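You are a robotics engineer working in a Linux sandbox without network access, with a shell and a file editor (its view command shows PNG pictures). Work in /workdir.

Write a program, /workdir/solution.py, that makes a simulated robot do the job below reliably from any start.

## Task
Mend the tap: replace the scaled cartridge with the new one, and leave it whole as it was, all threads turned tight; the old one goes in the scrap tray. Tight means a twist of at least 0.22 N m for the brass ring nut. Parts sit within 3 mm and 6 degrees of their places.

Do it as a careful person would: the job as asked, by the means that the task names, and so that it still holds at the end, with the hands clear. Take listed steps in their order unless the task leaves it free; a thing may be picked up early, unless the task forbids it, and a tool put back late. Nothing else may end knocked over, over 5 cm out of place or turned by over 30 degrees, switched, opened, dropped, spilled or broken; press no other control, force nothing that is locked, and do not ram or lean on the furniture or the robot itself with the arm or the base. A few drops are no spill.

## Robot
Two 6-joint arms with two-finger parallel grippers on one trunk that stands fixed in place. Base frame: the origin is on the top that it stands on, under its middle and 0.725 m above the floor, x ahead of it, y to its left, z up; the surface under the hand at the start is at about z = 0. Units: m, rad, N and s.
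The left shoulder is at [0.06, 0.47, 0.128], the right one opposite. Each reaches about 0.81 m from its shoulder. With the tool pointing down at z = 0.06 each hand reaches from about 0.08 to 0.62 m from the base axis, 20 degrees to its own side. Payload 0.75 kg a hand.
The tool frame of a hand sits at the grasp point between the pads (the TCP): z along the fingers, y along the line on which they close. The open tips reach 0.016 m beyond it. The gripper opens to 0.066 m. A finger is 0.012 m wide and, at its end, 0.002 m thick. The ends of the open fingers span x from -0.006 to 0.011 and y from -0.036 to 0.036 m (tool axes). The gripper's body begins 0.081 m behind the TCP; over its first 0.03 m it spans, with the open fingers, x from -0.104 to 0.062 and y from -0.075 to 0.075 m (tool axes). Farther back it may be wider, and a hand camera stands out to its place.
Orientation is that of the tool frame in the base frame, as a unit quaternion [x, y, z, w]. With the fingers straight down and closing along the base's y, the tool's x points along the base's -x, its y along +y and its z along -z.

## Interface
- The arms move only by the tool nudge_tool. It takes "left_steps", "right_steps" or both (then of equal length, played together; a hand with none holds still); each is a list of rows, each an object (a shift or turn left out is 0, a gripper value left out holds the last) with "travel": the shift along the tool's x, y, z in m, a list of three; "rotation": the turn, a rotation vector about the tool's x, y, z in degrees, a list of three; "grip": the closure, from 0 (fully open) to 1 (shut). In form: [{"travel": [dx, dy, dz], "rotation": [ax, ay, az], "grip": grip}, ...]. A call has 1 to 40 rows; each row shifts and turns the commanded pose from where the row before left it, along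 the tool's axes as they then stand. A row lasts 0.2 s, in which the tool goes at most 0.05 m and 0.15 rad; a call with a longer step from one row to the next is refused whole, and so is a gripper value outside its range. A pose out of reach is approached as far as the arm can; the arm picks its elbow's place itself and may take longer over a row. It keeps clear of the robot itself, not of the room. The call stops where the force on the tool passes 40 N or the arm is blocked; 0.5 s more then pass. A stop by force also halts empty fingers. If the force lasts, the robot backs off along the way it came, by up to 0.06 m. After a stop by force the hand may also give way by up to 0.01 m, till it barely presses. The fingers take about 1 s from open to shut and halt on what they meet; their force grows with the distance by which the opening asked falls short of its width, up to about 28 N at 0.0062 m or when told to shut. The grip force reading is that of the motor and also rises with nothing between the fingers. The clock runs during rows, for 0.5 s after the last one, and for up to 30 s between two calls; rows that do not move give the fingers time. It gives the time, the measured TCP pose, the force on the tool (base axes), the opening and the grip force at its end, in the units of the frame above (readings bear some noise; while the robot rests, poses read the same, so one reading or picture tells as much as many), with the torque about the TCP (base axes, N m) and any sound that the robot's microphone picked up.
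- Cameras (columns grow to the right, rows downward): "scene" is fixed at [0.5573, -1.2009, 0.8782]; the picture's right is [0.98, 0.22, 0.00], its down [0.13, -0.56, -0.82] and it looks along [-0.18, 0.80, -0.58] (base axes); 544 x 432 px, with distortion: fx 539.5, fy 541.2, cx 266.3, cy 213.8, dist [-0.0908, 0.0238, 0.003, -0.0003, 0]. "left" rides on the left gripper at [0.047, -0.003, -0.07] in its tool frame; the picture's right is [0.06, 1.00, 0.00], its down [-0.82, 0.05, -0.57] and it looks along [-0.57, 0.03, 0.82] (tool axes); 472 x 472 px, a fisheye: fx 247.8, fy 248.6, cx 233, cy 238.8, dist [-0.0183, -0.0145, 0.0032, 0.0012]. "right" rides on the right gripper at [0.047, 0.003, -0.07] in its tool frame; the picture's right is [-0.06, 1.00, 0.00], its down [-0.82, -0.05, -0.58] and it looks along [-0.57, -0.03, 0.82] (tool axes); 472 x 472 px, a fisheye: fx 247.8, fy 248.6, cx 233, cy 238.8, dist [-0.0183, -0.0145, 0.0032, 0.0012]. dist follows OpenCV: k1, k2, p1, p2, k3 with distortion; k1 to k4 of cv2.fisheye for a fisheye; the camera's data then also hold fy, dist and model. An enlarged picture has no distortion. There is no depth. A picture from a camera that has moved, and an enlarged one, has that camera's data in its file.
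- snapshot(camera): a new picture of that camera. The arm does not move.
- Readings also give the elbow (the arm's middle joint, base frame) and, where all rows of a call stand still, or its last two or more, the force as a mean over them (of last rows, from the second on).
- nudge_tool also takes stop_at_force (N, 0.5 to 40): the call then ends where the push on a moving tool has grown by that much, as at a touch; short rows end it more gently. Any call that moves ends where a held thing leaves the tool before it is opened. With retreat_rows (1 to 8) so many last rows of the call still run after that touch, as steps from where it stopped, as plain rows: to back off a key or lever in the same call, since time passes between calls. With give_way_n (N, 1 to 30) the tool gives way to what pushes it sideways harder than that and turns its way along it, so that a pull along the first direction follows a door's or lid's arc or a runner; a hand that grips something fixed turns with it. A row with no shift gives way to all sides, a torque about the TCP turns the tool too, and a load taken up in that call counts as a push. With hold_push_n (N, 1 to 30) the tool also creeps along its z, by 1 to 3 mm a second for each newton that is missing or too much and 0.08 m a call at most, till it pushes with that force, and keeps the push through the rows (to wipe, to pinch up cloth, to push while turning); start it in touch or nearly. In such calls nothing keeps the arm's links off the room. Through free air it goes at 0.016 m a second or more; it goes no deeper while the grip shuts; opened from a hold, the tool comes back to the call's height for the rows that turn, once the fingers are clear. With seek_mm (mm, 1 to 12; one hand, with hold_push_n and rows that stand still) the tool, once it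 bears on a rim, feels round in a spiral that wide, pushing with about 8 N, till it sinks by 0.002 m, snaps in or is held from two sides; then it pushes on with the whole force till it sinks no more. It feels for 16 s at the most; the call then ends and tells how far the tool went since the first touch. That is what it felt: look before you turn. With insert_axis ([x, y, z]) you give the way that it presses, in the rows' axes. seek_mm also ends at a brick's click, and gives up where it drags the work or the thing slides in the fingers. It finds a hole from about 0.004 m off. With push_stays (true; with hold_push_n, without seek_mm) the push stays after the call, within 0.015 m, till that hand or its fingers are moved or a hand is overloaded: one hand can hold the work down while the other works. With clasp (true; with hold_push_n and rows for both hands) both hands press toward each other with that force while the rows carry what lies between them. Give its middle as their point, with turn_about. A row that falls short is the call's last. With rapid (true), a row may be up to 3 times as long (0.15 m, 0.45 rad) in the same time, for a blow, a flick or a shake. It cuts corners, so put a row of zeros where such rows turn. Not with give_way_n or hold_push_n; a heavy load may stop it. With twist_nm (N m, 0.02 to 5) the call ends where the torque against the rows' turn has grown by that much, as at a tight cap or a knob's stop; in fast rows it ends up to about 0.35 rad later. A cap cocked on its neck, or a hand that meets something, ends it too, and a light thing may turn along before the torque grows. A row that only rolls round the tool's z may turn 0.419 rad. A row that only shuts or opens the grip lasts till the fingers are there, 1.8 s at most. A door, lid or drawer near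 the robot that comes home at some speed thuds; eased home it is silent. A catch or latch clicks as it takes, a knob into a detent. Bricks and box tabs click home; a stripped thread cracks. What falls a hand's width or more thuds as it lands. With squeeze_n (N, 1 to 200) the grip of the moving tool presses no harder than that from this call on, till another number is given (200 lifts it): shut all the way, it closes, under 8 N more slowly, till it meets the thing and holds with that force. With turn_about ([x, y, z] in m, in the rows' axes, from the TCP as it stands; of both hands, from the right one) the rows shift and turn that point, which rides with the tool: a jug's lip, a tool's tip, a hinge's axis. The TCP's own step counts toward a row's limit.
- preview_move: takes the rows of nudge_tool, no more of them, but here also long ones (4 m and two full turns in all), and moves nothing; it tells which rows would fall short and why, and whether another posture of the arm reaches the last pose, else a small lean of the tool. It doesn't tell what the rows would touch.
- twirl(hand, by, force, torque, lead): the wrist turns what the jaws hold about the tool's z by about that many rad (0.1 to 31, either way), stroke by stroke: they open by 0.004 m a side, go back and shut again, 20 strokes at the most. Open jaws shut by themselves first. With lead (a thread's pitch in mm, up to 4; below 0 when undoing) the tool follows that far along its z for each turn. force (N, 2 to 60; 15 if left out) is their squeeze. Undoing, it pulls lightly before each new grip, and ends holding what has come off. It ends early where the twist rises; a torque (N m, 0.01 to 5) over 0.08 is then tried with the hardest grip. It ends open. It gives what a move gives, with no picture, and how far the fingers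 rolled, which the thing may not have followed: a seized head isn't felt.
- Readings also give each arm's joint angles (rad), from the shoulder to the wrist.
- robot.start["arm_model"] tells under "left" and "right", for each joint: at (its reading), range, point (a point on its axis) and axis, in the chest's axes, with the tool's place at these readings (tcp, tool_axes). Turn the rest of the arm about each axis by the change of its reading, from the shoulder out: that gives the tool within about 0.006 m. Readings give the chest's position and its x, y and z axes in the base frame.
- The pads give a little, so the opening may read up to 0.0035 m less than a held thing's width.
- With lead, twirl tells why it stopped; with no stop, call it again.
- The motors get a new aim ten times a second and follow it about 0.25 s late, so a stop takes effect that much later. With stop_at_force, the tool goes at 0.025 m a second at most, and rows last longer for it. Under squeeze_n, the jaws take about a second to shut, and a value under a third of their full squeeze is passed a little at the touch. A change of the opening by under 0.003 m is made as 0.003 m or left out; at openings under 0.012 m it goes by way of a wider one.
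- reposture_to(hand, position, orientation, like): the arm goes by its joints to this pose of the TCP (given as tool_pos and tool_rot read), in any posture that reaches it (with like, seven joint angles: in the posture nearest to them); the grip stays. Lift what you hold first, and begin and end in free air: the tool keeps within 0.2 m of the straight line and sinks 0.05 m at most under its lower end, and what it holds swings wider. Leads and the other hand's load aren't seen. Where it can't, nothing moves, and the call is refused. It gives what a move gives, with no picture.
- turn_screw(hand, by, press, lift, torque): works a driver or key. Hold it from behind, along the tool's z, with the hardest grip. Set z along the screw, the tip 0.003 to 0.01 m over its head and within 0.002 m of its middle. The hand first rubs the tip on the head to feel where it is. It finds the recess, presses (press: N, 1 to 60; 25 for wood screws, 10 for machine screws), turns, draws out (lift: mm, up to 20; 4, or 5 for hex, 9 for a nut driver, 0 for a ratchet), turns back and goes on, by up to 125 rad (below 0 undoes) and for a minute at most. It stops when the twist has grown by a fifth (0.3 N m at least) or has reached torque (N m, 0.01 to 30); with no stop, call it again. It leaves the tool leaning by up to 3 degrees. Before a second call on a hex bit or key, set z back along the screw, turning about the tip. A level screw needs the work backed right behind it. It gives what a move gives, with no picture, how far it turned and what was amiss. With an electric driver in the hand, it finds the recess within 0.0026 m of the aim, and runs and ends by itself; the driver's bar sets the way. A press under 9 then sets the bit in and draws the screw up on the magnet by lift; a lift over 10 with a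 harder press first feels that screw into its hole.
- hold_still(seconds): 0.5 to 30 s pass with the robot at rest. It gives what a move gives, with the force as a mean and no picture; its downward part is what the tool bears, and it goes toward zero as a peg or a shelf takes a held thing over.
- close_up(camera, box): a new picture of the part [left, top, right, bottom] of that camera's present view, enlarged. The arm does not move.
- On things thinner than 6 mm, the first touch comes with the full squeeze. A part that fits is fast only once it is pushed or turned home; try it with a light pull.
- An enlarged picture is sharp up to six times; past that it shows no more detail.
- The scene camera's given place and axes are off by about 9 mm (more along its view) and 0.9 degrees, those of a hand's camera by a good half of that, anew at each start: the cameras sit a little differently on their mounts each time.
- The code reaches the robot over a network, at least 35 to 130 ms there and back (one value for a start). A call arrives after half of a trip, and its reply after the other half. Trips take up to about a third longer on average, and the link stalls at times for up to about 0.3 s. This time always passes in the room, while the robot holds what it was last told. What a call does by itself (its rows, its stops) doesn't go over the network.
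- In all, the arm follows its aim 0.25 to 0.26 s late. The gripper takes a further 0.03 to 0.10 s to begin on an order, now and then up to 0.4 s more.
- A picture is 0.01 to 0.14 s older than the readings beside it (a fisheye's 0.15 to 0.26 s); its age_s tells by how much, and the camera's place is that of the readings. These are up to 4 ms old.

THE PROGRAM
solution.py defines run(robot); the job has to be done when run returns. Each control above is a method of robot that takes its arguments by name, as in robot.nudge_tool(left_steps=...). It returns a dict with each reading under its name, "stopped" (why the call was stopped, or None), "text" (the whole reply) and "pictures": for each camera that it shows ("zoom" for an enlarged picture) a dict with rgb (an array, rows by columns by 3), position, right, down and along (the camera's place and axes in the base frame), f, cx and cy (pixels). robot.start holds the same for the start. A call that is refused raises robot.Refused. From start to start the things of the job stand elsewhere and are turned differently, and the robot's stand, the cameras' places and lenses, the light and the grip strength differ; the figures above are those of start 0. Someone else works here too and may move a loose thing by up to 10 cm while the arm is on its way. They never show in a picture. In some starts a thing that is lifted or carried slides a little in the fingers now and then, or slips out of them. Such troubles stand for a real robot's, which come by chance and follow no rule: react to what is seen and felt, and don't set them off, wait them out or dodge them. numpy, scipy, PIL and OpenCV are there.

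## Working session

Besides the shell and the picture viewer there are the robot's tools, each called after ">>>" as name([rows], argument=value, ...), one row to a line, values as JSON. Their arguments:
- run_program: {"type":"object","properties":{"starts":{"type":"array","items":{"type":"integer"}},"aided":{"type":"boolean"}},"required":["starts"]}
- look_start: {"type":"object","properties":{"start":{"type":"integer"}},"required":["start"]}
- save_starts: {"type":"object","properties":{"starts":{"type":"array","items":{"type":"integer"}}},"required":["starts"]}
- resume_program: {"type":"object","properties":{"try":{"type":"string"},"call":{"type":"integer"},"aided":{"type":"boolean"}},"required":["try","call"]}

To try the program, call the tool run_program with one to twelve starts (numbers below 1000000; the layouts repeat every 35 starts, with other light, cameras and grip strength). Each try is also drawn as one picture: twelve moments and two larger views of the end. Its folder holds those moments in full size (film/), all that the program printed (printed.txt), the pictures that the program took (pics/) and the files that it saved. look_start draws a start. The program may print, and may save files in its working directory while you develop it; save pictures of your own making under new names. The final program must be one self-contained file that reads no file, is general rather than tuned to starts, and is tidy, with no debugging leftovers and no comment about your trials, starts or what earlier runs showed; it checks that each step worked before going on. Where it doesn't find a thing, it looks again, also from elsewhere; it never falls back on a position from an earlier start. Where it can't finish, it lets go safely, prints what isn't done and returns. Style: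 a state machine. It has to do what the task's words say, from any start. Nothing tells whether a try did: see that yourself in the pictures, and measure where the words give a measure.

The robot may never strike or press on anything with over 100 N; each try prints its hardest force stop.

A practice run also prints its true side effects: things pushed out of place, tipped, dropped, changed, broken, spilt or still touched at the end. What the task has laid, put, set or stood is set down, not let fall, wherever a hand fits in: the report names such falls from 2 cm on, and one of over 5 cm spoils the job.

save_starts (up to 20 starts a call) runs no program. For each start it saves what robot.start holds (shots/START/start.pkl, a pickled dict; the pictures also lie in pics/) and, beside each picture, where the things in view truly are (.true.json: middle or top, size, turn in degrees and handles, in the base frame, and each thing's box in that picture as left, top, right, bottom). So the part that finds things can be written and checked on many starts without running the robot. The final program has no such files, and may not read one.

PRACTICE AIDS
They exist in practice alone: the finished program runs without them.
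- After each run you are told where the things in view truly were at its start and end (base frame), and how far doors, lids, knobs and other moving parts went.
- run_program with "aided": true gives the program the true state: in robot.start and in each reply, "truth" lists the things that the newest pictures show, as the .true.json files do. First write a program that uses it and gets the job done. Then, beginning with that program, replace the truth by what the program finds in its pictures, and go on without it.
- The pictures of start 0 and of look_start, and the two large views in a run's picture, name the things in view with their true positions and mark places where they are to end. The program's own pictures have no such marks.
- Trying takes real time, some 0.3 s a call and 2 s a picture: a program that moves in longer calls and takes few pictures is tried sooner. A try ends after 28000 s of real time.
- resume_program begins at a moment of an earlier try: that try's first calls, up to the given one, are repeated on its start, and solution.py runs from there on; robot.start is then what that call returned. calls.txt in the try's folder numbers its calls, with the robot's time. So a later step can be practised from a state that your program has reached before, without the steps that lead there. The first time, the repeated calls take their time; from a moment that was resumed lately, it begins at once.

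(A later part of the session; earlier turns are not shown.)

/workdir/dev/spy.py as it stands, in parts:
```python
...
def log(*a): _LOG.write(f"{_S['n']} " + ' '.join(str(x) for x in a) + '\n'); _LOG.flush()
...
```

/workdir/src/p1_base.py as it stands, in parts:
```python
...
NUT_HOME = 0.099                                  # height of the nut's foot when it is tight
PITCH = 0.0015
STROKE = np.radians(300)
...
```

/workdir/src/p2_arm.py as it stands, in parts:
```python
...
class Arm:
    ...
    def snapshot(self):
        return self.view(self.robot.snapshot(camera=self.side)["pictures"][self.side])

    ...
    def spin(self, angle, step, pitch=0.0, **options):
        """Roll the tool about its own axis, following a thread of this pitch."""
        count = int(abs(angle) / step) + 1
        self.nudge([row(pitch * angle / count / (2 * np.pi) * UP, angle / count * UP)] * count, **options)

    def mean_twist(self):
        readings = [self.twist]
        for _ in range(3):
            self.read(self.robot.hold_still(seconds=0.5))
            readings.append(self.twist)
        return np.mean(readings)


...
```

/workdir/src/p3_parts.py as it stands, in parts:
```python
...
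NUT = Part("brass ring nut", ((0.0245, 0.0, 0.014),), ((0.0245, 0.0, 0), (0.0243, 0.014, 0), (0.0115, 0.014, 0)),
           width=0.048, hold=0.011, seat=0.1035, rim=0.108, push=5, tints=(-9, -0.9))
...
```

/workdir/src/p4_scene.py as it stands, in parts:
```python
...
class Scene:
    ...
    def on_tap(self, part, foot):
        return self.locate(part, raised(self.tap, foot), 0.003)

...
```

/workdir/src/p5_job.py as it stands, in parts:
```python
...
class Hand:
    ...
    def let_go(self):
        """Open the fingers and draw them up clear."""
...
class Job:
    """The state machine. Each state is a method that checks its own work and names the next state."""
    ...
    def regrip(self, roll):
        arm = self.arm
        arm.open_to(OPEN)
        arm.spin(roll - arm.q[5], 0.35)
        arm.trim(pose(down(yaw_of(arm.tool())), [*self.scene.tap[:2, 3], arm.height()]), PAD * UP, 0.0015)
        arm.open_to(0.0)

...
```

```bash
cd /workdir && cat src/p5_job.py; cat dev/spy.py; cat tools/mk tools/lg
```

```text
# ---------------------------------------------------------------- handling parts

class Hand:
    """Takes, carries and puts parts, and checks that it has them."""

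    def __init__(self, arm, scene):
        self.arm, self.scene = arm, scene
        self.part = None
        self.grasp = None         # the held part's pose in the tool frame

    def holds(self, part):
        return self.part is part and abs(self.arm.gap - part.width) < 0.004

    def grasps(self, part, frame):
        """Poses of the tool that take the part where it stands, each with a cost."""
        arm, place = self.arm, apply(frame, part.hold * UP)
        if part is LEVER:
            yaws = [(yaw_of(frame) + half + turn, half + abs(turn)) for half in (0, np.pi) for turn in (0, 0.6, -0.6)]
        else:
            yaws = [(arm.bearing(place) + turn, abs(turn)) for turn in np.arange(-2.4, 2.5, 0.3)]
        for yaw, cost in yaws:
            for lean in np.arange(0.0, 0.91, 0.15):
                goal = pose(down(yaw, lean), place) @ pose(place=-PAD)
                at_tap = raised(self.scene.tap, part.seat) @ inv(frame) @ goal
                if (arm.reaches(raised(goal, 0.04)) and abs(arm.roll(goal)) < ROLL
                        and (part is not LEVER or abs(arm.roll(at_tap)) < ROLL - 0.2)):
                    yield goal, 0.1 * cost + lean

    def best_grasp(self, part, frame, opening):
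        points = self.scene.obstacles(part)
        rated = [(cost + 200 * max(0.012 - clearance(goal, opening, points), 0), goal)
                 for goal, cost in self.grasps(part, frame)]
        if not rated:
            raise Trouble(f"the {part.name} is out of reach")
        return min(rated, key=lambda pair: pair[0])[1]

    def close_on(self, part, frame, goal):
        """From right above the goal, come down to it and shut the fingers on the part."""
        arm = self.arm
        arm.descend(raised(goal, part.height - part.hold + 0.011), fine=0.004)
        arm.trim(goal, within=0.0015)
        if not arm.descend(raised(goal, 0.0005), fine=0.0015) and arm.height() > goal[2, 3] + 0.003:
            raise Trouble(f"the fingers met something over the {part.name}")
        arm.open_to(0.0)
        self.part, self.grasp = part, inv(arm.tool()) @ frame
        self.grasp[1, 3] = 0.0
        if not self.holds(part):
            self.let_go()
            raise Trouble(f"the fingers did not get the {part.name}")

    def take_from_tap(self, part, frame, yaw, lean=0.0, pad=PAD):
        goal = pose(down(yaw, lean), apply(frame, part.hold * UP)) @ pose(place=-pad)
        self.arm.open_to(OPEN)
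        self.arm.travel(raised(goal, 0.05))
        self.close_on(part, frame, goal)

    def pick_up(self, part):
        """Take up a loose part, wherever it now stands."""
        arm, scene = self.arm, self.scene
        opening = min(part.width + 0.03, OPEN)
        arm.open_to(OPEN)
        for _ in range(5):
            if part not in scene.loose:
                scene.search(part)
            guess = scene.loose[part]
            goal = self.best_grasp(part, guess, opening)
            arm.travel(raised(goal, 0.055))
            frame = scene.locate(part, guess)
            if frame is None:
                scene.search(part)
                continue
            scene.loose[part] = frame
            if part is not LEVER or abs(wrap(yaw_of(frame) - yaw_of(guess))) < 0.1:
                arm.open_to(opening)
                self.close_on(part, frame, pose(place=frame[:3, 3] - guess[:3, 3]) @ goal)
                arm.move(raised(arm.tool(), 0.04), 0.008)
                return self.check()
        raise Trouble(f"the {part.name} is not where it was seen")

    def check(self):
        """Make sure that the part is still held, and see how it now lies in the fingers."""
        part = self.part
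        if not self.holds(part):
            raise Trouble(f"the {part.name} has left the fingers")
        seen = self.scene.in_hand(part, self.grasp)
        if seen is not None:
            self.grasp = seen

    def foot(self):
        return (self.arm.tool() @ self.grasp)[:3, 3]

    def standing(self, place, yaw):
        """The pose of the tool, at this yaw, that stands the held part upright on the place."""
        tool = inv(self.grasp)
        return pose(turned(yaw - yaw_of(tool)), place) @ tool

    def let_go(self):
        """Open the fingers and draw them up clear."""
        arm = self.arm
        arm.ease()
        arm.open_to(min(self.part.width + 0.03, OPEN))
        self.part = None
        arm.move(arm.within_reach(raised(arm.tool(), 0.06)), 0.012)
        arm.open_to(OPEN)

    def set_down(self, place):
        """Lower the held part until it stands on the place, let go, and see that it stands there."""
        arm, part, yaw = self.arm, self.part, self.arm.bearing(place)
        arm.travel(raised(self.standing(place, yaw), 0.045))
        self.check()
        goal = self.standing(place, yaw)
        for _ in range(8):
            if not arm.reaches(raised(goal, 0.04)):
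                goal = pose(about(-0.06 * goal[:3, 1]), place) @ pose(place=-place) @ goal
        arm.move(raised(goal, 0.035))
        arm.descend(raised(goal, -0.008), self.grasp[:3, 3], coarse=0.006)
        foot = self.foot()
        if foot[2] > place[2] + 0.012:
            raise Trouble(f"something is in the way under the {part.name}")
        self.scene.loose[part] = pose(turned(yaw_of(arm.tool() @ self.grasp)), [*foot[:2], place[2]])
        self.let_go()

    def put_on_tap(self, yaw):
        """Lower the held part into its place in the tap, and keep hold of it."""
        arm, scene, part = self.arm, self.scene, self.part

        def seated():
            if part is LEVER:
                return raised(scene.tap, part.seat) @ inv(self.grasp)
            return self.standing(apply(scene.tap, part.seat * UP), yaw)

        clear = (part.rim if part is NEW else LEVER.rim) + 0.025 - part.seat
        arm.travel(raised(seated(), clear))
        scene.check_tap()
        self.check()
        goal, tip = seated(), self.grasp[:3, 3]
        arm.move(raised(goal, clear - 0.005), 0.005)
        poised = raised(goal, part.rim - part.seat + 0.003)
        if arm.descend(poised, tip, fine=0.0015):
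            arm.trim(poised, tip, 0.0005)
            arm.descend(raised(poised, -0.009), tip, fine=0.0015, coarse=0.0015)
        if self.foot()[2] > max(part.rim - 0.004, part.seat + 0.002):
            arm.ease()
            arm.seek()
        arm.descend(raised(arm.tool(), -0.05), tip, part.push, 0.003, 0.003, gain=0.2)
        self.check()
        if self.foot()[2] > part.seat + 0.003:
            arm.pull(clear - 0.02)
            raise Trouble(f"the {part.name} did not go in")

    def press_home(self, part, gap):
        """Press on the part's top with the fingertips until it snaps in."""
        arm, top = self.arm, apply(self.scene.tap, (part.seat + part.height) * UP)
        goal = pose(down(arm.bearing(top)), top) @ pose(place=-TIP)
        arm.travel(raised(goal, 0.04))
        arm.open_to(gap)
        arm.descend(raised(goal, 0.005), TIP)
        arm.trim(goal, TIP)
        arm.descend(raised(goal, -0.004), TIP)
        push = 0.0
        while arm.sounds[-1:] != ["snap"] and arm.borne < 35 and push < 45 and not arm.stopped:
            if arm.height() > goal[2, 3] + 0.004:
                break
            arm.push_more(3.0)
            push += 3.0
        if not arm.stopped:
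            arm.push_more(-push)
        arm.move(raised(arm.tool(), 0.045), 0.008)
        arm.open_to(OPEN)
        if arm.sounds[-1:] != ["snap"]:
            raise Trouble(f"the {part.name} did not snap in")


# ---------------------------------------------------------------- the job

class Job:
    """The state machine. Each state is a method that checks its own work and names the next state."""

    def __init__(self, robot):
        self.robot = robot
        self.arm = Arm(robot, "right")
        self.scene = Scene(self.arm)
        self.hand = Hand(self.arm, self.scene)

    def run(self):
        state, failures = self.make_room, Counter()
        while state is not None:
            try:
                state = state()
            except (Trouble, self.robot.Refused) as trouble:
                print(state.__name__, trouble)
                return

    def make_room(self):
        other = Arm(self.robot, "left")
        rest = pose(down(0.0), other.shoulder + [0.22, -0.02, 0.17])
        if other.tool()[1, 3] < rest[1, 3] - 0.1:
            other.move(rest)
        return self.find_the_tap

    def find_the_tap(self):
        self.scene.find_tap()
        self.scene.calibrate()
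        return self.look_round

    def look_round(self):
        self.scene.survey()
        return self.take_lever_off

    def pull_off(self, part, yaw, lean=0.0):
        self.hand.take_from_tap(part, raised(self.scene.tap, part.seat), yaw, lean)
        if not self.arm.pull(part.rim - part.seat + 0.004):
            raise Trouble(f"the {part.name} did not come off")
        self.arm.move(self.arm.within_reach(at_height(self.arm.tool(), TRAVEL)), 0.008)
        self.hand.check()

    def take_lever_off(self):
        self.pull_off(LEVER, yaw_of(self.scene.tap))
        self.hand.set_down(self.scene.free_spot(LEVER))
        return self.take_dome_off

    def take_dome_off(self):
        self.pull_off(DOME, self.arm.bearing(self.scene.tap[:, 3]))
        self.hand.set_down(self.scene.free_spot(DOME))
        return self.take_nut_off

    def take_nut_off(self):
        arm, tap = self.arm, self.scene.tap
        self.hand.take_from_tap(NUT, raised(tap, NUT_HOME), arm.bearing(tap[:, 3]) - STROKE / 2, pad=PAD * UP)
        for stroke in range(4):
            if stroke:
                self.regrip(STROKE / 2)
            arm.spin(-STROKE, 0.2, PITCH)
        self.hand.grasp = inv(arm.tool()) @ raised(tap, NUT.seat)
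        if not arm.pull(0.012, 14):
            raise Trouble("the nut did not come off")
        arm.move(arm.within_reach(at_height(arm.tool(), TRAVEL)), 0.008)
        self.hand.check()
        self.hand.set_down(self.scene.free_spot(NUT))
        return self.scrap_old_cartridge

    def regrip(self, roll):
        arm = self.arm
        arm.open_to(OPEN)
        arm.spin(roll - arm.q[5], 0.35)
        arm.trim(pose(down(yaw_of(arm.tool())), [*self.scene.tap[:2, 3], arm.height()]), PAD * UP, 0.0015)
        arm.open_to(0.0)

    def scrap_old_cartridge(self):
        arm, scene = self.arm, self.scene
        if scene.tray is None:
            raise Trouble("no tray")
        lean = np.pi - tilt(self.hand.best_grasp(OLD, scene.tray, 0.02))
        self.pull_off(OLD, arm.bearing(scene.tap[:, 3]), lean)
        place = scene.tray[:3, 3]
        arm.travel(at_height(self.hand.standing(place, arm.bearing(place)), TRAVEL))
        if not scene.spot_tray(arm.snapshot()):
            print("tray not seen again")
        self.hand.set_down(scene.tray[:3, 3])
        return self.put_new_cartridge_in

    def put_new_cartridge_in(self):
        self.hand.pick_up(NEW)
        self.hand.put_on_tap(self.arm.bearing(self.scene.tap[:, 3]))
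        self.hand.let_go()
        del self.scene.loose[NEW]
        self.scene.on_tap(NEW, NEW.seat)
        return self.put_nut_on

    def put_nut_on(self):
        self.hand.pick_up(NUT)
        self.hand.put_on_tap(self.arm.bearing(self.scene.tap[:, 3]) + STROKE / 2)
        del self.scene.loose[NUT]
        return self.tighten_nut

    def tighten_nut(self):
        arm = self.arm
        for stroke in range(6):
            if stroke:
                self.regrip(-STROKE / 2)
            arm.spin(STROKE, 0.1, PITCH, twist_nm=0.15)
            if arm.stopped:
                break
        for k in range(12):
            if arm.q[5] > ROLL - 0.05:
                self.regrip(0.0)
            t = arm.mean_twist()
            log("tight", round(t, 2), round(np.degrees(arm.q[5]), 1), arm.gap, arm.miss(self.scene.tap, ORIGIN)[:2] * 1000)
            if t > 0.6:
                break
            arm.spin(0.03, 0.03)
        self.hand.let_go()
        self.scene.on_tap(NUT, NUT_HOME)
        return self.put_dome_on

    def put_dome_on(self):
        self.hand.pick_up(DOME)
        self.arm.sounds.clear()
        self.hand.put_on_tap(self.arm.bearing(self.scene.tap[:, 3]))
        self.hand.let_go()
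        del self.scene.loose[DOME]
        self.hand.press_home(DOME, 0.03)
        self.scene.on_tap(DOME, DOME.seat)
        return self.put_lever_on

    def put_lever_on(self):
        self.hand.pick_up(LEVER)
        self.arm.sounds.clear()
        self.hand.put_on_tap(0.0)
        self.hand.let_go()
        self.hand.press_home(LEVER, 0.0)
        self.scene.on_tap(LEVER, LEVER.seat)
        self.arm.travel(self.scene.over_tap(0, [-0.05, 0, 0.27]))
        print("done")


def run(robot):
    Job(robot).run()


# ================= dev harness (not part of the final program)
import pickle, time, traceback
np.set_printoptions(precision=1, suppress=True, linewidth=200)
_LOG = open('log.txt', 'w'); _S = dict(n=0, truth={}, last=None, views=[], job=None, t=0, free=[])
def log(*a): _LOG.write(f"{_S['n']} " + ' '.join(str(x) for x in a) + '\n'); _LOG.flush()
class Spy:
    def __init__(s, robot): s.r = robot; s.start = robot.start; s.Refused = robot.Refused; s.note(robot.start); _S['first'] = dict(_S['truth'])
    def note(s, r):
        _S['now'] = {t['name']: t for t in r.get('truth') or [] if 'centre' in t}; _S['truth'].update(_S['now'])
    def __getattr__(s, name):
        def f(**kw):
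            _S['n'] += 1; r = _S['last'] = getattr(s.r, name)(**kw)
            if r.get('pictures'): s.note(r); _S['pic'] = list(r['pictures'].values())[0]
            if r['stopped']: log('STOP', r['stopped'][:130].replace('; the commanded pose is now the measured one', ''))
            if r.get('heard'): log('HEARD', r['heard'], 'fz', r['right_ft_force'][2])
            return r
        return f
def _true(part):
    t = _S['now'].get(part.name); 
    if t is None or 'W' not in _S: return None
    return apply(_S['W'], t['centre']), t['yaw'], t.get('tilt', 0), t['size']
def _err(part, F):
    t = _true(part)
    if t is None: return ''
    loc = lambda p: apply(inv(_S['job'].scene.tap), p) * 1000
    if F is None: return f'TRUE at {loc(t[0])} tilt {t[2]}'
    return f"err {(apply(F, [-.027 * (part is LEVER), 0, part.height / 2]) - t[0]) * 1000} tilt {np.degrees(tilt(F)):.0f}/{t[2]}"
def _hook(cls, name, after):
    f = getattr(cls, name)
    def g(self, *a, **k):
        r = f(self, *a, **k); after(self, r, *a, **k); return r
    g.__name__ = name; setattr(cls, name, g)
def _keep(kind, part, guess):
    a = _S['job'].arm; p = dict(_S['pic']); p['rgb'] = cv2.imencode('.png', p['rgb'])[1]
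    _S['views'].append(dict(kind=kind, n=_S['n'], part=part and part.name, guess=guess, pic=p, tool=a.tool(), mount=a.mount, gap=a.gap, tap=_S['job'].scene.tap, grey=_S['job'].scene.grey, true=part and _true(part), W=_S.get('W'), now=_S['now']))
_refine = refine
def refine(*a, **k):
    r = _refine(*a, **k); _S.setdefault('sh', []).append(round(float(r[1]), 2)); return r
def _sh(): return _S.pop('sh', '')
def _cal(self, r):
    a = self.arm; d = _S['first'].get('chrome dome')
    if d: _S['W'] = self.tap @ inv(pose(turned(np.radians(d['yaw'] + 90)), [*d['centre'][:2], 0]))
    _S['tap0'] = self.tap
    log('calib', self.tap[:2, 3] * 1000, round(np.degrees(yaw_of(self.tap)) - 90, 1), 'lift', round(a.lift * 1000, 1), np.degrees(a.offsets[1:]), (a.mount - a.told_mount)[:3, 3] * 1000)
def _loc(self, r, part, guess, *a, **k):
    _keep('locate', part, guess); log('locate', part.name, None if r is None else apply(inv(self.tap), r[:3, 3]) * 1000, '' if r is None or part is not LEVER else 'yaw %.1f' % np.degrees(wrap(yaw_of(r) - yaw_of(self.tap))), _sh(), _err(part, r))
def _inh(self, r, part, grasp):
    _keep('hand', part, grasp); log('hand', part.name, None if r is None else f"{r[:3, 3] * 1000} d {(r - grasp)[:3, 3] * 1000} {np.degrees(rotvec(r[:3, :3] @ grasp[:3, :3].T))}", _sh(), self.arm.gap, _err(part, None if r is None else self.arm.tool() @ r))
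def _tap(self, r):
    d = inv(_S['tap0']) @ self.tap; log('tap', d[:2, 3] * 1000, round(np.degrees(yaw_of(d)), 1))
def _tray(self, r, view, *a):
    t = _S['truth'].get('scrap tray'); _keep('tray', None, None)
    if r: log('tray', apply(inv(self.tap), self.tray[:3, 3])[:2] * 1000, '' if not (t and 'W' in _S) else (self.tray[:3, 3] - apply(_S['W'], t['centre']))[:2] * 1000)
def _desc(self, r, goal, tip=PAD, *a, **k):
    h = _S['job'].hand
    if not r: log(' touch', 'tip', apply(inv(_S['job'].scene.tap) @ self.tool(), tip) * 1000, 'fz', self.borne)
_steer = Arm.steer
def _st(self, goal, rise, *a, **k):
    z = self.height(); _steer(self, goal, rise, *a, **k)
    if abs(rise) > .0025 and (self.height() - z) / rise > .85: _S['free'].append((np.sign(rise), self.borne))
Arm.steer = _st
_hook(Scene, 'calibrate', _cal); _hook(Scene, 'locate', _loc); _hook(Scene, 'in_hand', _inh); _hook(Scene, 'check_tap', _tap); _hook(Scene, 'spot_tray', _tray); _hook(Arm, 'descend', _desc)
_hook(Arm, 'seek', lambda self, r: log(' SEEK ->', apply(inv(_S['job'].scene.tap), _S['job'].hand.foot()) * 1000))
_init = Trouble.__init__
def _tr(self, *a): log('TROUBLE', *a, 'gap', _S['job'] and _S['job'].arm.gap); _init(self, *a)
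Trouble.__init__ = _tr
def run(robot):
    job = _S['job'] = Job(Spy(robot)); t = time.process_time()
    try: job.run()
    finally:
        f = np.array(_S['free'] or [(0, 0)]); d = f[f[:, 0] < 0, 1]
        log('end cpu', round(time.process_time() - t), 'drag', np.percentile(d, [10, 50, 90]) if len(d) else '')
        pickle.dump(_S['views'], open('views.pkl', 'wb'))
#!/bin/bash
cd /workdir; if [ "$1" = final ]; then cat src/p*.py > solution.py; else cat src/p*.py dev/spy.py $1 > solution.py; fi; python -m pyflakes solution.py 2>/dev/null | head; python -c "import ast;ast.parse(open('solution.py').read())"
#!/bin/bash
cat /workdir/runs/$1*/log.txt | sed 's/\. / /g; s/  */ /g; s/\.\]/]/g; s/\[ /[/g' | cut -c1-${2:-140}
```

```bash
cd /workdir && ls runs | tail -5; ls runs/019*; tools/lg 019; tail -3 runs/019*/calls.txt; cat runs/019*/printed.txt | head -30; cat dev/off.py
```

```text
015_start9
016_start9
017_start9
018_start9
019_start9
calls.txt
film
film.png
log.txt
pics
printed.txt
solution.py
views.pkl
23 calib [290.9 -261.2] -103.6 lift -2.3 [0.4 -0.5 -2.6 -0.7 -0.3] [2.9 -0.8 1.1]
26 tray [-92.3 306.7] [2 -3.5]
27 locate new cartridge [-19.1 142.7 12.1] [0.78] err [0.5 0.3 -0.4] tilt 0/0
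56 HEARD pop fz -6.1
63 hand tap lever [1.1 0.5 21.2] d [-1.3 0.5 1.5] [-0.2 -0.8 -0.5] [0.97, 0.96] 0.0413 err [0.5 0.4 -0.2] tilt 1/1
66 hand tap lever [1 0.6 21.3] d [-0.1 0.1 0.1] [-0.2 -0.2 0.1] [0.89, 0.89] 0.0413 err [0.3 0.2 -1 ] tilt 1/1
74 touch tip [34.7 -155.2 10.8] fz 8.71
99 HEARD pop fz -3.1
109 hand chrome dome [1.9 0.6 17 ] d [-0 0.6 -0.9] [-0 -3.2 -0 ] [0.8, 0.73] 0.0548 err [-0.6 -0.2 0.7] tilt 3/1
112 hand chrome dome [2 0.6 16.5] d [0.1 0 -0.5] [0 -0.1 0 ] [0.97, 0.97] 0.0548 err [-0.8 -0.4 0.4] tilt 1/1
120 touch tip [140 -79.8 12.2] fz 7.36
175 hand brass ring nut [0.8 0.5 13.9] d [1.3 0.9 0.4] [-0.1 1.2 -0 ] [0.78, 0.78] 0.0485 err [0.5 -1.3 -0.3] tilt 1/1
178 hand brass ring nut [0.7 0.6 14.4] d [-0.1 0.2 0.5] [-0.1 0.1 0 ] [0.8, 0.8] 0.0485 err [0.5 -0.8 -1.2] tilt 0/2
186 touch tip [79.9 148.5 12.1] fz 8.47
227 hand scaled cartridge [11.1 0.5 64.9] d [0.5 0.5 1.6] [0 0.3 -0 ] [0.67, 0.73] 0.0107 err [0.5 -0.4 -1.6] tilt 1/1
229 tray [-92.6 308.4] [2.1 -1.7]
231 hand scaled cartridge [10.8 0.7 63.2] d [-0.3 0.2 -1.7] [0.1 -1.8 -0 ] [0.8, 0.81] 0.0107 err [1 -0.7 -0.7] tilt 2/1
239 touch tip [-92.9 309.8 16 ] fz 7.98
248 locate new cartridge [-19.5 142.4 11.8] [0.77] err [0 0.1 -0.7] tilt 0/0
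266 hand new cartridge [1.4 0.4 64.1] d [-0.6 0.4 0.2] [-0 -1.2 -0 ] [0.8, 0.8] 0.0105 err [0.6 0.5 -0.8] tilt 1/2
270 tap [-0.1 -0.4] -0.2
271 hand new cartridge [1.6 0.3 63.6] d [0.1 -0.1 -0.5] [0.1 -0.4 0 ] [0.82, 0.71] 0.0105 err [0.2 0 0.6] tilt 1/1
297 touch tip [0.5 0.5 74.1] fz 18.19
298 hand new cartridge [1.5 0.2 62.8] d [-0 -0 -0.8] [0.2 -0.6 0 ] [0.73, 0.65] 0.0105 err [-0.1 -0.1 0.6] tilt 2/1
305 locate new cartridge [-0.1 0.6 74.2] [0.83] err [-0.2 0.2 -0.3] tilt 0/0
309 locate brass ring nut [79.4 149 11.4] [0.9] err [0.1 -0.5 -0.6] tilt 0/0
326 hand brass ring nut [1.2 0.7 19 ] d [0.4 0.7 1.1] [-0.1 -0.1 -0 ] [0.84, 0.83] 0.0488 err [0.8 -0.2 -2.3] tilt 2/1
330 tap [0.3 -0.6] -0.2
331 hand brass ring nut [1.3 0.7 18.7] d [0 0 -0.2] [-0 -1.5 -0 ] [0.88, 0.9] 0.0488 err [0.5 -1.1 -0.4] tilt 1/0
357 touch tip [-0.2 1.4 106.3] fz 8.99
360 SEEK -> [-0.3 -0.9 101.4]
361 touch tip [-0.3 -0.9 101.3] fz 13.41
362 hand brass ring nut [3.7 0.7 17.3] d [2.5 -0 -1.5] [-0.1 -1.6 -0 ] [0.66, 0.9] 0.0485 err [1.4 -1 0.1] tilt 1/0
372 STOP stopped in row 20 (right hand): the torque grew by the amount asked
375 tight -0.12 -40.4 0.047 [-0.4 1 ]
379 tight 0.15 -39.3 0.047 [-0.4 1 ]
383 tight 0.22 -37.7 0.047 [-0.4 1 ]
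387 tight 0.22 -35.9 0.047 [-0.3 1 ]
391 tight 0.21 -34.3 0.047 [-0.3 1 ]
395 tight 0.22 -32.5 0.047 [-0.3 1 ]
399 tight 0.24 -30.7 0.047 [-0.3 1 ]
403 tight 0.26 -28.9 0.047 [-0.3 1 ]
407 tight 0.25 -27.3 0.047 [-0.3 1 ]
411 tight 0.25 -25.5 0.047 [-0.2 1 ]
415 tight 0.27 -24.0 0.047 [-0.2 1 ]
419 tight 0.28 -22.3 0.047 [-0.2 1 ]
424 locate brass ring nut [-0.1 0.1 99.6] [0.83] err [0 0.5 -2.4] tilt 0/0
429 locate chrome dome [139.9 -78.9 12 ] [0.67] err [-0.6 -0.2 -0.5] tilt 0/0
447 hand chrome dome [2 0.5 18.2] d [0.2 0.5 -0.3] [-0 -2.4 -0 ] [0.92, 0.56] 0.0545 err [-0.2 -1 0.8] tilt 1/2
451 tap [-0.5 -0.9] -0.4
452 hand chrome dome [2.1 0.5 18.1] d [0.1 -0 -0.1] [-0 0.1 -0 ] [0.91, 0.91] 0.0545 err [-0.6 -0.8 1.4] tilt 1/1
472 touch tip [0.6 -0.1 99.5] fz 12.9
473 hand chrome dome [2 0.4 17.9] d [-0.1 -0.1 -0.1] [-0 -1.8 -0 ] [0.83, 0.76] 0.0545 err [-0.1 -0.7 1.1] tilt 2/0
493 touch tip [0.9 0.9 120.9] fz 9.39
498 HEARD snap fz 21.7
502 locate chrome dome [0 0.4 97.6] [0.89] err [-0.6 0.6 0.1] tilt 0/0
507 locate tap lever [35.7 -154.4 11.3] yaw 26.8 [0.86] err [0 0.5 -0.7] tilt 0/0
524 hand tap lever [1.9 0.6 19.8] d [0 0.6 0.3] [-0.1 0.6 -0.2] [0.9, 0.87] 0.0413 err [-0.1 0.8 0 ] tilt 2/1
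528 tap [-0 -1.1] -0.5
529 hand tap lever [1.6 0.6 20.1] d [-0.4 -0 0.3] [0 -0.5 -0.3] [0.97, 0.91] 0.0413 err [1.6 0.3 -0.3] tilt 1/2
552 touch tip [0.1 1.1 120.9] fz 12.92
553 hand tap lever [1.4 0.6 20.1] d [-0.1 -0 -0.1] [-0.1 -0.4 -0 ] [0.91, 0.89] 0.0413 err [1.3 -0.1 -0.9] tilt 1/1
573 touch tip [0.3 -0 145.7] fz 8.01
579 HEARD snap fz 23.0
583 locate tap lever [-0 0.3 120.4] yaw 1.2 [0.84] err [0.4 -0.1 -0.6] tilt 0/0
584 end cpu 6 drag [2.3 3 3.5]
582 891.3 s nudge_tool
583 891.5 s close_up
584 893.3 s nudge_tool
done
exec(open('/workdir/src/p1_base.py').read()); exec(open('/workdir/src/p3_parts.py').read())
import pickle,json,types
np.set_printoptions(precision=2,suppress=True,linewidth=200)
def mk(pic,cam,tool,gap): return View(pic,types.SimpleNamespace(q=None,gap=gap,tool=lambda:tool,mount=inv(tool)@cam))
def draw(v,part,F,size=400,txt=''):
    h,w=v.rgb.shape[:2]; k=size/max(h,w); im=np.zeros((size,size,3),np.uint8); r=cv2.resize(v.rgb.astype(np.uint8)[...,::-1],None,fx=k,fy=k,interpolation=cv2.INTER_CUBIC); im[:r.shape[0],:r.shape[1]]=r[:size,:size]
    if F is not None:
        for u in (v.project(apply(F,outline(part,v,F)[0]))+.5)*k-.5: cv2.circle(im,(int(u[0]*16),int(u[1]*16)),12,(255,0,255),-1,cv2.LINE_AA,4)
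    cv2.putText(im,txt,(2,14),0,.45,(0,0,0),3); cv2.putText(im,txt,(2,14),0,.45,(0,255,255),1); return im
def sheet(ims,n,f='/workdir/pics/a.png'):
    ims=list(ims)
    while len(ims)%n: ims.append(0*ims[0])
    cv2.imwrite(f,np.vstack([np.hstack(ims[i:i+n]) for i in range(0,len(ims),n)]))
```

```bash
cd /workdir && cat > dev/e20.py <<'EOF'

def tighten_nut(self):
    arm = self.arm; tot = 0; out = []; hi = 0; best = 0
    for k in range(80):
        if arm.q[5] > STROKE / 2 - 0.1:
            self.regrip(-STROKE / 2); out.append('|')
        a = 0.8 if tot < 4.2 * np.pi and best < 0.3 else 0.2
        q = arm.q[5]; arm.spin(min(a, STROKE / 2 - q), 0.1, PITCH); tot += arm.q[5] - q
        t = arm.twist if a > .5 else arm.mean_twist(); best = max(best, t)
        s = ''
        if t > .25:
            arm.snapshot(); n = _S['now'].get('brass ring nut'); b = _S['now'].get('tap body') or {}
            s = f"({n and n['yaw']},{b.get('yaw')})"
        out.append(f'{np.degrees(tot):.0f}:{t * 100:.0f}{s}')
        hi += t > .4
        if t > .85 or hi > 9 or arm.stopped: break
    log('TW', ' '.join(out), 'grip', _S['last'].get('right_grasp_force'))
    self.hand.let_go()
    self.scene.on_tap(NUT, NUT_HOME)
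    return self.put_dome_on
Job.tighten_nut = tighten_nut
EOF
tools/mk dev/e20.py; python - <<'EOF'
import json,glob
t=json.load(open(glob.glob('/workdir/shots/0/pics/*scene*.true.json')[0])); print([x['name'] for x in (t if isinstance(t,list) else t['things'])])
EOF
```

```text
['mixer tap body', 'new cartridge', 'chrome dome', 'tap lever', 'scrap tray', 'utility room door lever', 'plumbing board', 'utility room door', 'scrap tray', 'tap leaflet']
```

>>> run_program(starts=[1,2,3,5,12,21], aided=true)

```text
start 1: the program ran to its end; ended at 852 s after 589 calls; force stops 0; side effects: none; picture: runs/020_start1/film.png
truly, at the start (base frame, m): mixer tap body middle [0.293, -0.267, 0.06], turned -36.0 degrees; new cartridge middle [0.23, -0.156, 0.044], turned 83.0 degrees; chrome dome middle [0.311, -0.241, 0.109], turned -36.0 degrees; tap lever middle [0.295, -0.263, 0.133], turned -36.0 degrees; scrap tray top [0.092, -0.119, 0.016], turned -45.0 degrees; utility room door lever middle [0.416, 0.479, 0.296], turned to -0.0 degrees (shut 0.0, open 40.0); utility room door middle [0.613, 0.69, 0.274], turned to 88.0 degrees (shut 0.0, open 100.0); plumbing board middle [0.306, -0.259, 0.006], turned -45.0 degrees
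truly, at the end (base frame, m): mixer tap body middle [0.292, -0.267, 0.06], turned -36.0 degrees; new cartridge middle [0.311, -0.242, 0.105], turned 64.0 degrees; chrome dome middle [0.311, -0.242, 0.109], turned -35.0 degrees; tap lever middle [0.294, -0.419, 0.024], turned -76.0 degrees; scaled cartridge middle [0.09, -0.134, 0.048], turned 7.0 degrees; scrap tray top [0.092, -0.119, 0.016], turned -45.0 degrees; utility room door lever middle [0.416, 0.479, 0.296], turned to -0.0 degrees (shut 0.0, open 40.0); plumbing board middle [0.305, -0.259, 0.006], turned -45.0 degrees; utility room door middle [0.613, 0.69, 0.274], turned to 88.0 degrees (shut 0.0, open 100.0); scrap tray middle [0.092, -0.119, 0.025], turned -45.0 degrees; tap leaflet middle [0.462, -0.026, 0.133], turned -47.0 degrees
truly, parts that move: utility room door lever turns from 0 (shut) to 40 (open) degrees: -0 at the start, -0 to -0 on the way, -0 at the end; utility room door turns from 0 (shut) to 100 (open) degrees: 88 at the start, 88 to 88 on the way, 88 at the end
tray not seen again
put_lever_on stopped in row 8 (right hand): the held thing left the tool; the commanded pose is now the measured one

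start 2: the program ran to its end; ended at 1038 s after 737 calls; force stops 0; side effects: none; picture: runs/020_start2/film.png
truly, at the start (base frame, m): mixer tap body middle [0.255, -0.222, 0.06], turned -92.0 degrees; new cartridge middle [0.365, 0.022, 0.044], turned -145.0 degrees; chrome dome middle [0.286, -0.223, 0.109], turned -92.0 degrees; tap lever middle [0.259, -0.222, 0.133], turned -92.0 degrees; scrap tray top [0.238, 0.063, 0.016], turned -87.0 degrees; plumbing board middle [0.301, -0.184, 0.006], turned -87.0 degrees; tap leaflet middle [0.587, -0.138, 0.133], turned -89.0 degrees
truly, at the end (base frame, m): mixer tap body middle [0.297, -0.18, 0.06], turned -92.0 degrees; new cartridge middle [0.328, -0.182, 0.105], turned -155.0 degrees; brass ring nut middle [0.328, -0.182, 0.106], turned 16.0 degrees; chrome dome middle [0.286, -0.223, 0.054], turned -89.0 degrees; tap lever middle [0.251, -0.393, 0.024], turned -68.0 degrees; scaled cartridge middle [0.238, 0.064, 0.048], turned -71.0 degrees; scrap tray top [0.238, 0.063, 0.016], turned -87.0 degrees; plumbing board middle [0.3, -0.184, 0.006], turned -87.0 degrees; tap leaflet middle [0.587, -0.138, 0.133], turned -89.0 degrees; scrap tray middle [0.238, 0.063, 0.025], turned -87.0 degrees
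put_dome_on the chrome dome did not snap in

start 3: the program ran to its end; ended at 1176 s after 852 calls; force stops 0; side effects: none; picture: runs/020_start3/film.png
truly, at the start (base frame, m): mixer tap body middle [0.333, -0.293, 0.06], turned -31.0 degrees; new cartridge middle [0.239, -0.12, 0.044], turned 62.0 degrees; chrome dome middle [0.349, -0.265, 0.109], turned -31.0 degrees; tap lever middle [0.335, -0.289, 0.133], turned -31.0 degrees; scrap tray top [0.127, -0.18, 0.016], turned -40.0 degrees; utility room door lever middle [0.416, 0.479, 0.296], turned to -0.0 degrees (shut 0.0, open 40.0); utility room door middle [0.613, 0.69, 0.274], turned to 88.0 degrees (shut 0.0, open 100.0); plumbing board middle [0.35, -0.303, 0.006], turned -40.0 degrees; scrap tray middle [0.127, -0.18, 0.025], turned -40.0 degrees
truly, at the end (base frame, m): mixer tap body middle [0.331, -0.295, 0.06], turned -31.0 degrees; chrome dome middle [0.347, -0.268, 0.109], turned -32.0 degrees; tap lever middle [0.334, -0.291, 0.133], turned -30.0 degrees; scaled cartridge middle [0.126, -0.181, 0.048], turned 14.0 degrees; scrap tray top [0.126, -0.181, 0.016], turned -40.0 degrees; utility room door lever middle [0.416, 0.479, 0.296], turned to -0.0 degrees (shut 0.0, open 40.0); plumbing board middle [0.35, -0.304, 0.006], turned -40.0 degrees; scrap tray middle [0.126, -0.181, 0.025], turned -40.0 degrees; utility room door middle [0.613, 0.69, 0.274], turned to 88.0 degrees (shut 0.0, open 100.0); tap leaflet middle [0.534, -0.048, 0.133], turned -44.0 degrees
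truly, parts that move: utility room door lever turns from 0 (shut) to 40 (open) degrees: -0 at the start, -0 to -0 on the way, -0 at the end; utility room door turns from 0 (shut) to 100 (open) degrees: 88 at the start, 88 to 88 on the way, 88 at the end
done

start 5: the program ran to its end; ended at 364 s after 235 calls; force stops 1, the hardest at 40 N; side effects: mixtap worn is still touched; picture: runs/020_start5/film.png
truly, at the start (base frame, m): mixer tap body middle [0.286, -0.053, 0.06], turned -124.0 degrees; new cartridge middle [0.351, 0.123, 0.044], turned 178.0 degrees; chrome dome middle [0.312, -0.071, 0.109], turned -124.0 degrees; tap lever middle [0.29, -0.056, 0.133], turned -124.0 degrees; scrap tray top [0.233, 0.157, 0.016], turned -109.0 degrees; scrap tray middle [0.233, 0.157, 0.025], turned -109.0 degrees; plumbing board middle [0.308, -0.004, 0.006], turned -89.0 degrees; tap leaflet middle [0.6, 0.04, 0.133], turned -89.0 degrees
truly, at the end (base frame, m): mixer tap body middle [0.286, -0.054, 0.06], turned -124.0 degrees; new cartridge middle [0.351, 0.122, 0.044], turned 178.0 degrees; brass ring nut middle [0.406, -0.182, 0.019], turned -178.0 degrees; chrome dome middle [0.318, -0.243, 0.024], turned -141.0 degrees; tap lever middle [0.209, -0.227, 0.024], turned -31.0 degrees; scaled cartridge middle [0.312, -0.071, 0.114], turned -125.0 degrees; scrap tray top [0.233, 0.157, 0.016], turned -109.0 degrees; plumbing board middle [0.308, -0.004, 0.006], turned -89.0 degrees; scrap tray middle [0.233, 0.157, 0.025], turned -109.0 degrees; tap leaflet middle [0.6, 0.04, 0.133], turned -89.0 degrees
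scrap_old_cartridge the scaled cartridge did not come off

start 12: the program ran to its end; ended at 1154 s after 843 calls; force stops 0; side effects: none; picture: runs/020_start12/film.png
truly, at the start (base frame, m): mixer tap body middle [0.329, -0.095, 0.06], turned -71.0 degrees; new cartridge middle [0.379, 0.077, 0.044], turned -97.0 degrees; chrome dome middle [0.359, -0.084, 0.109], turned -71.0 degrees; tap lever middle [0.333, -0.093, 0.133], turned -71.0 degrees; scrap tray top [0.235, 0.097, 0.016], turned -114.0 degrees; scrap tray middle [0.235, 0.097, 0.025], turned -114.0 degrees; plumbing board middle [0.307, -0.076, 0.006], turned -88.0 degrees; tap leaflet middle [0.591, -0.031, 0.133], turned -93.0 degrees
truly, at the end (base frame, m): mixer tap body middle [0.328, -0.094, 0.06], turned -71.0 degrees; new cartridge middle [0.358, -0.084, 0.105], turned -105.0 degrees; brass ring nut middle [0.358, -0.084, 0.106], turned 26.0 degrees; chrome dome middle [0.358, -0.084, 0.109], turned -72.0 degrees; tap lever middle [0.244, -0.241, 0.024], turned -38.0 degrees; scaled cartridge middle [0.235, 0.097, 0.048], turned -56.0 degrees; scrap tray top [0.234, 0.097, 0.016], turned -114.0 degrees; plumbing board middle [0.306, -0.076, 0.006], turned -88.0 degrees; scrap tray middle [0.234, 0.097, 0.025], turned -114.0 degrees; tap leaflet middle [0.591, -0.031, 0.133], turned -93.0 degrees
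put_lever_on the tap lever is not where it was seen

start 21: the program ran to its end; ended at 522 s after 323 calls; force stops 0; side effects: mixtap cartridge is still touched; picture: runs/020_start21/film.png
truly, at the start (base frame, m): mixer tap body middle [0.301, -0.078, 0.06], turned -49.0 degrees; new cartridge middle [0.348, 0.114, 0.044], turned 84.0 degrees; chrome dome middle [0.325, -0.058, 0.109], turned -49.0 degrees; tap lever middle [0.305, -0.075, 0.133], turned -49.0 degrees; scrap tray top [0.2, 0.155, 0.016], turned -81.0 degrees; scrap tray middle [0.2, 0.155, 0.025], turned -81.0 degrees; plumbing board middle [0.292, -0.001, 0.006], turned -88.0 degrees; tap leaflet middle [0.584, -0.101, 0.133], turned -92.0 degrees
truly, at the end (base frame, m): mixer tap body middle [0.301, -0.079, 0.06], turned -49.0 degrees; new cartridge middle [0.319, -0.066, 0.139], turned 126.0 degrees; brass ring nut middle [0.204, -0.199, 0.019], turned -88.0 degrees; chrome dome middle [0.389, -0.208, 0.024], turned -67.0 degrees; tap lever middle [0.268, -0.237, 0.024], turned -43.0 degrees; scaled cartridge middle [0.201, 0.152, 0.048], turned -27.0 degrees; scrap tray top [0.2, 0.155, 0.016], turned -81.0 degrees; plumbing board middle [0.292, -0.001, 0.006], turned -88.0 degrees; tap leaflet middle [0.584, -0.101, 0.133], turned -92.0 degrees; scrap tray middle [0.2, 0.155, 0.025], turned -81.0 degrees
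put_new_cartridge_in the new cartridge has left the fingers
```

```bash
cd /workdir && for s in 1 2 3 12; do echo == $s; grep TW runs/020_start$s/log.txt | sed 's/,None//g; s/\.0)/)/g'; done; for s in 1 2 5 12 21; do echo == $s; tools/lg 020_start$s/ | grep -v TW | tail -12; done
```

```text
== 1
488 TW 45:13 91:14 136:9 182:14 228:12 274:18 302:15 | 348:12 394:12 439:15 485:10 531:14 577:14 602:17 | 647:15 693:17 739:12 785:15 796:13 808:14 819:12 830:14 842:13 853:12 864:15 876:8 887:15 898:15 | 909:14 921:12 932:12 943:11 955:11 966:13 977:18 989:15 1000:15 1011:12 1023:12 1034:14 1045:15 1057:16 1067:16 1079:32(84) 1089:87(74) grip None
== 2
634 TW 45:18 92:15 137:14 183:16 229:17 274:16 299:17 | 344:9 390:14 436:10 481:17 527:17 573:15 599:15 | 644:13 690:13 736:12 782:13 793:13 805:13 816:15 827:16 839:14 850:13 862:14 873:15 884:14 896:15 | 906:14 918:12 929:14 941:14 952:14 963:14 975:16 986:16 998:16 1009:16 1020:16 1031:16 1043:15 1054:15 1065:14 1077:21 1087:60(21) 1098:68(19) 1110:43(19) 1121:-2 1131:23 1143:9 1154:-2 1166:8 1177:10 1188:11 | 1199:10 1211:10 1222:11 1233:7 1244:8 1256:12 1267:9 1279:9 1290:11 1301:11 1313:10 1324:14 1336:9 1347:8 1359:8 1370:8 1381:15 1392:9 1404:9 1416:8 1427:8 1438:10 1450:9 1461:9 1473:8 1484:10 grip 26.1
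== 3
674 TW 45:14 91:7 137:8 182:13 229:7 274:14 302:13 | 348:28(93) 393:29(47) 439:22 485:21 530:39(-91) 542:26(-103) 553:18 564:22 575:22 586:20 597:22 | 609:-20 619:52(-160) 631:5 642:17 654:12 665:14 676:19 688:11 699:15 710:20 721:24 732:22 743:21 754:16 766:17 777:18 788:14 800:15 811:17 822:15 833:16 845:18 856:18 867:14 879:18 890:12 | 900:15 912:17 923:16 935:12 946:12 957:11 969:16 980:16 991:18 1002:20 1014:16 1025:17 1036:19 1048:18 1059:18 1070:17 1081:20 1092:27(85) 1103:28(73) 1114:49(62) 1125:65(56) 1136:42(56) 1147:56(55) 1159:24 1171:-6 1182:10 | 1192:14 1204:16 1215:32(56) 1226:39(52) 1236:56(51) 1246:105(42) grip None
== 12
679 TW 45:14 91:12 137:7 183:9 229:8 274:13 305:12 | 350:13 396:7 442:14 488:13 533:13 580:14 605:9 | 650:9 696:9 742:11 788:10 799:13 811:11 822:13 833:11 845:14 856:14 867:14 879:13 890:15 902:15 | 913:-10 923:42(-143) 936:1 947:7 958:10 970:8 981:7 993:9 1004:8 1015:8 1027:7 1038:8 1050:8 1061:8 1072:12 1084:11 1095:10 1106:12 1118:7 1129:9 1141:7 1152:10 1163:10 1175:6 1186:10 1197:6 | 1208:41(25) 1219:54(25) 1232:2 1243:12 1254:12 1265:10 1277:12 1288:10 1299:10 1311:8 1322:7 1333:9 1345:9 1356:14 1367:16 1378:17 1389:18 1401:12 1412:10 1424:10 1435:12 1447:18 1458:10 1470:7 1481:10 1491:7 grip 20.5
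== 1
== 2
== 5
== 12
== 21cat: '/workdir/runs/020_start1/*/log.txt': No such file or directory
cat: '/workdir/runs/020_start2/*/log.txt': No such file or directory
cat: '/workdir/runs/020_start5/*/log.txt': No such file or directory
cat: '/workdir/runs/020_start12/*/log.txt': No such file or directory
cat: '/workdir/runs/020_start21/*/log.txt': No such file or directory
```

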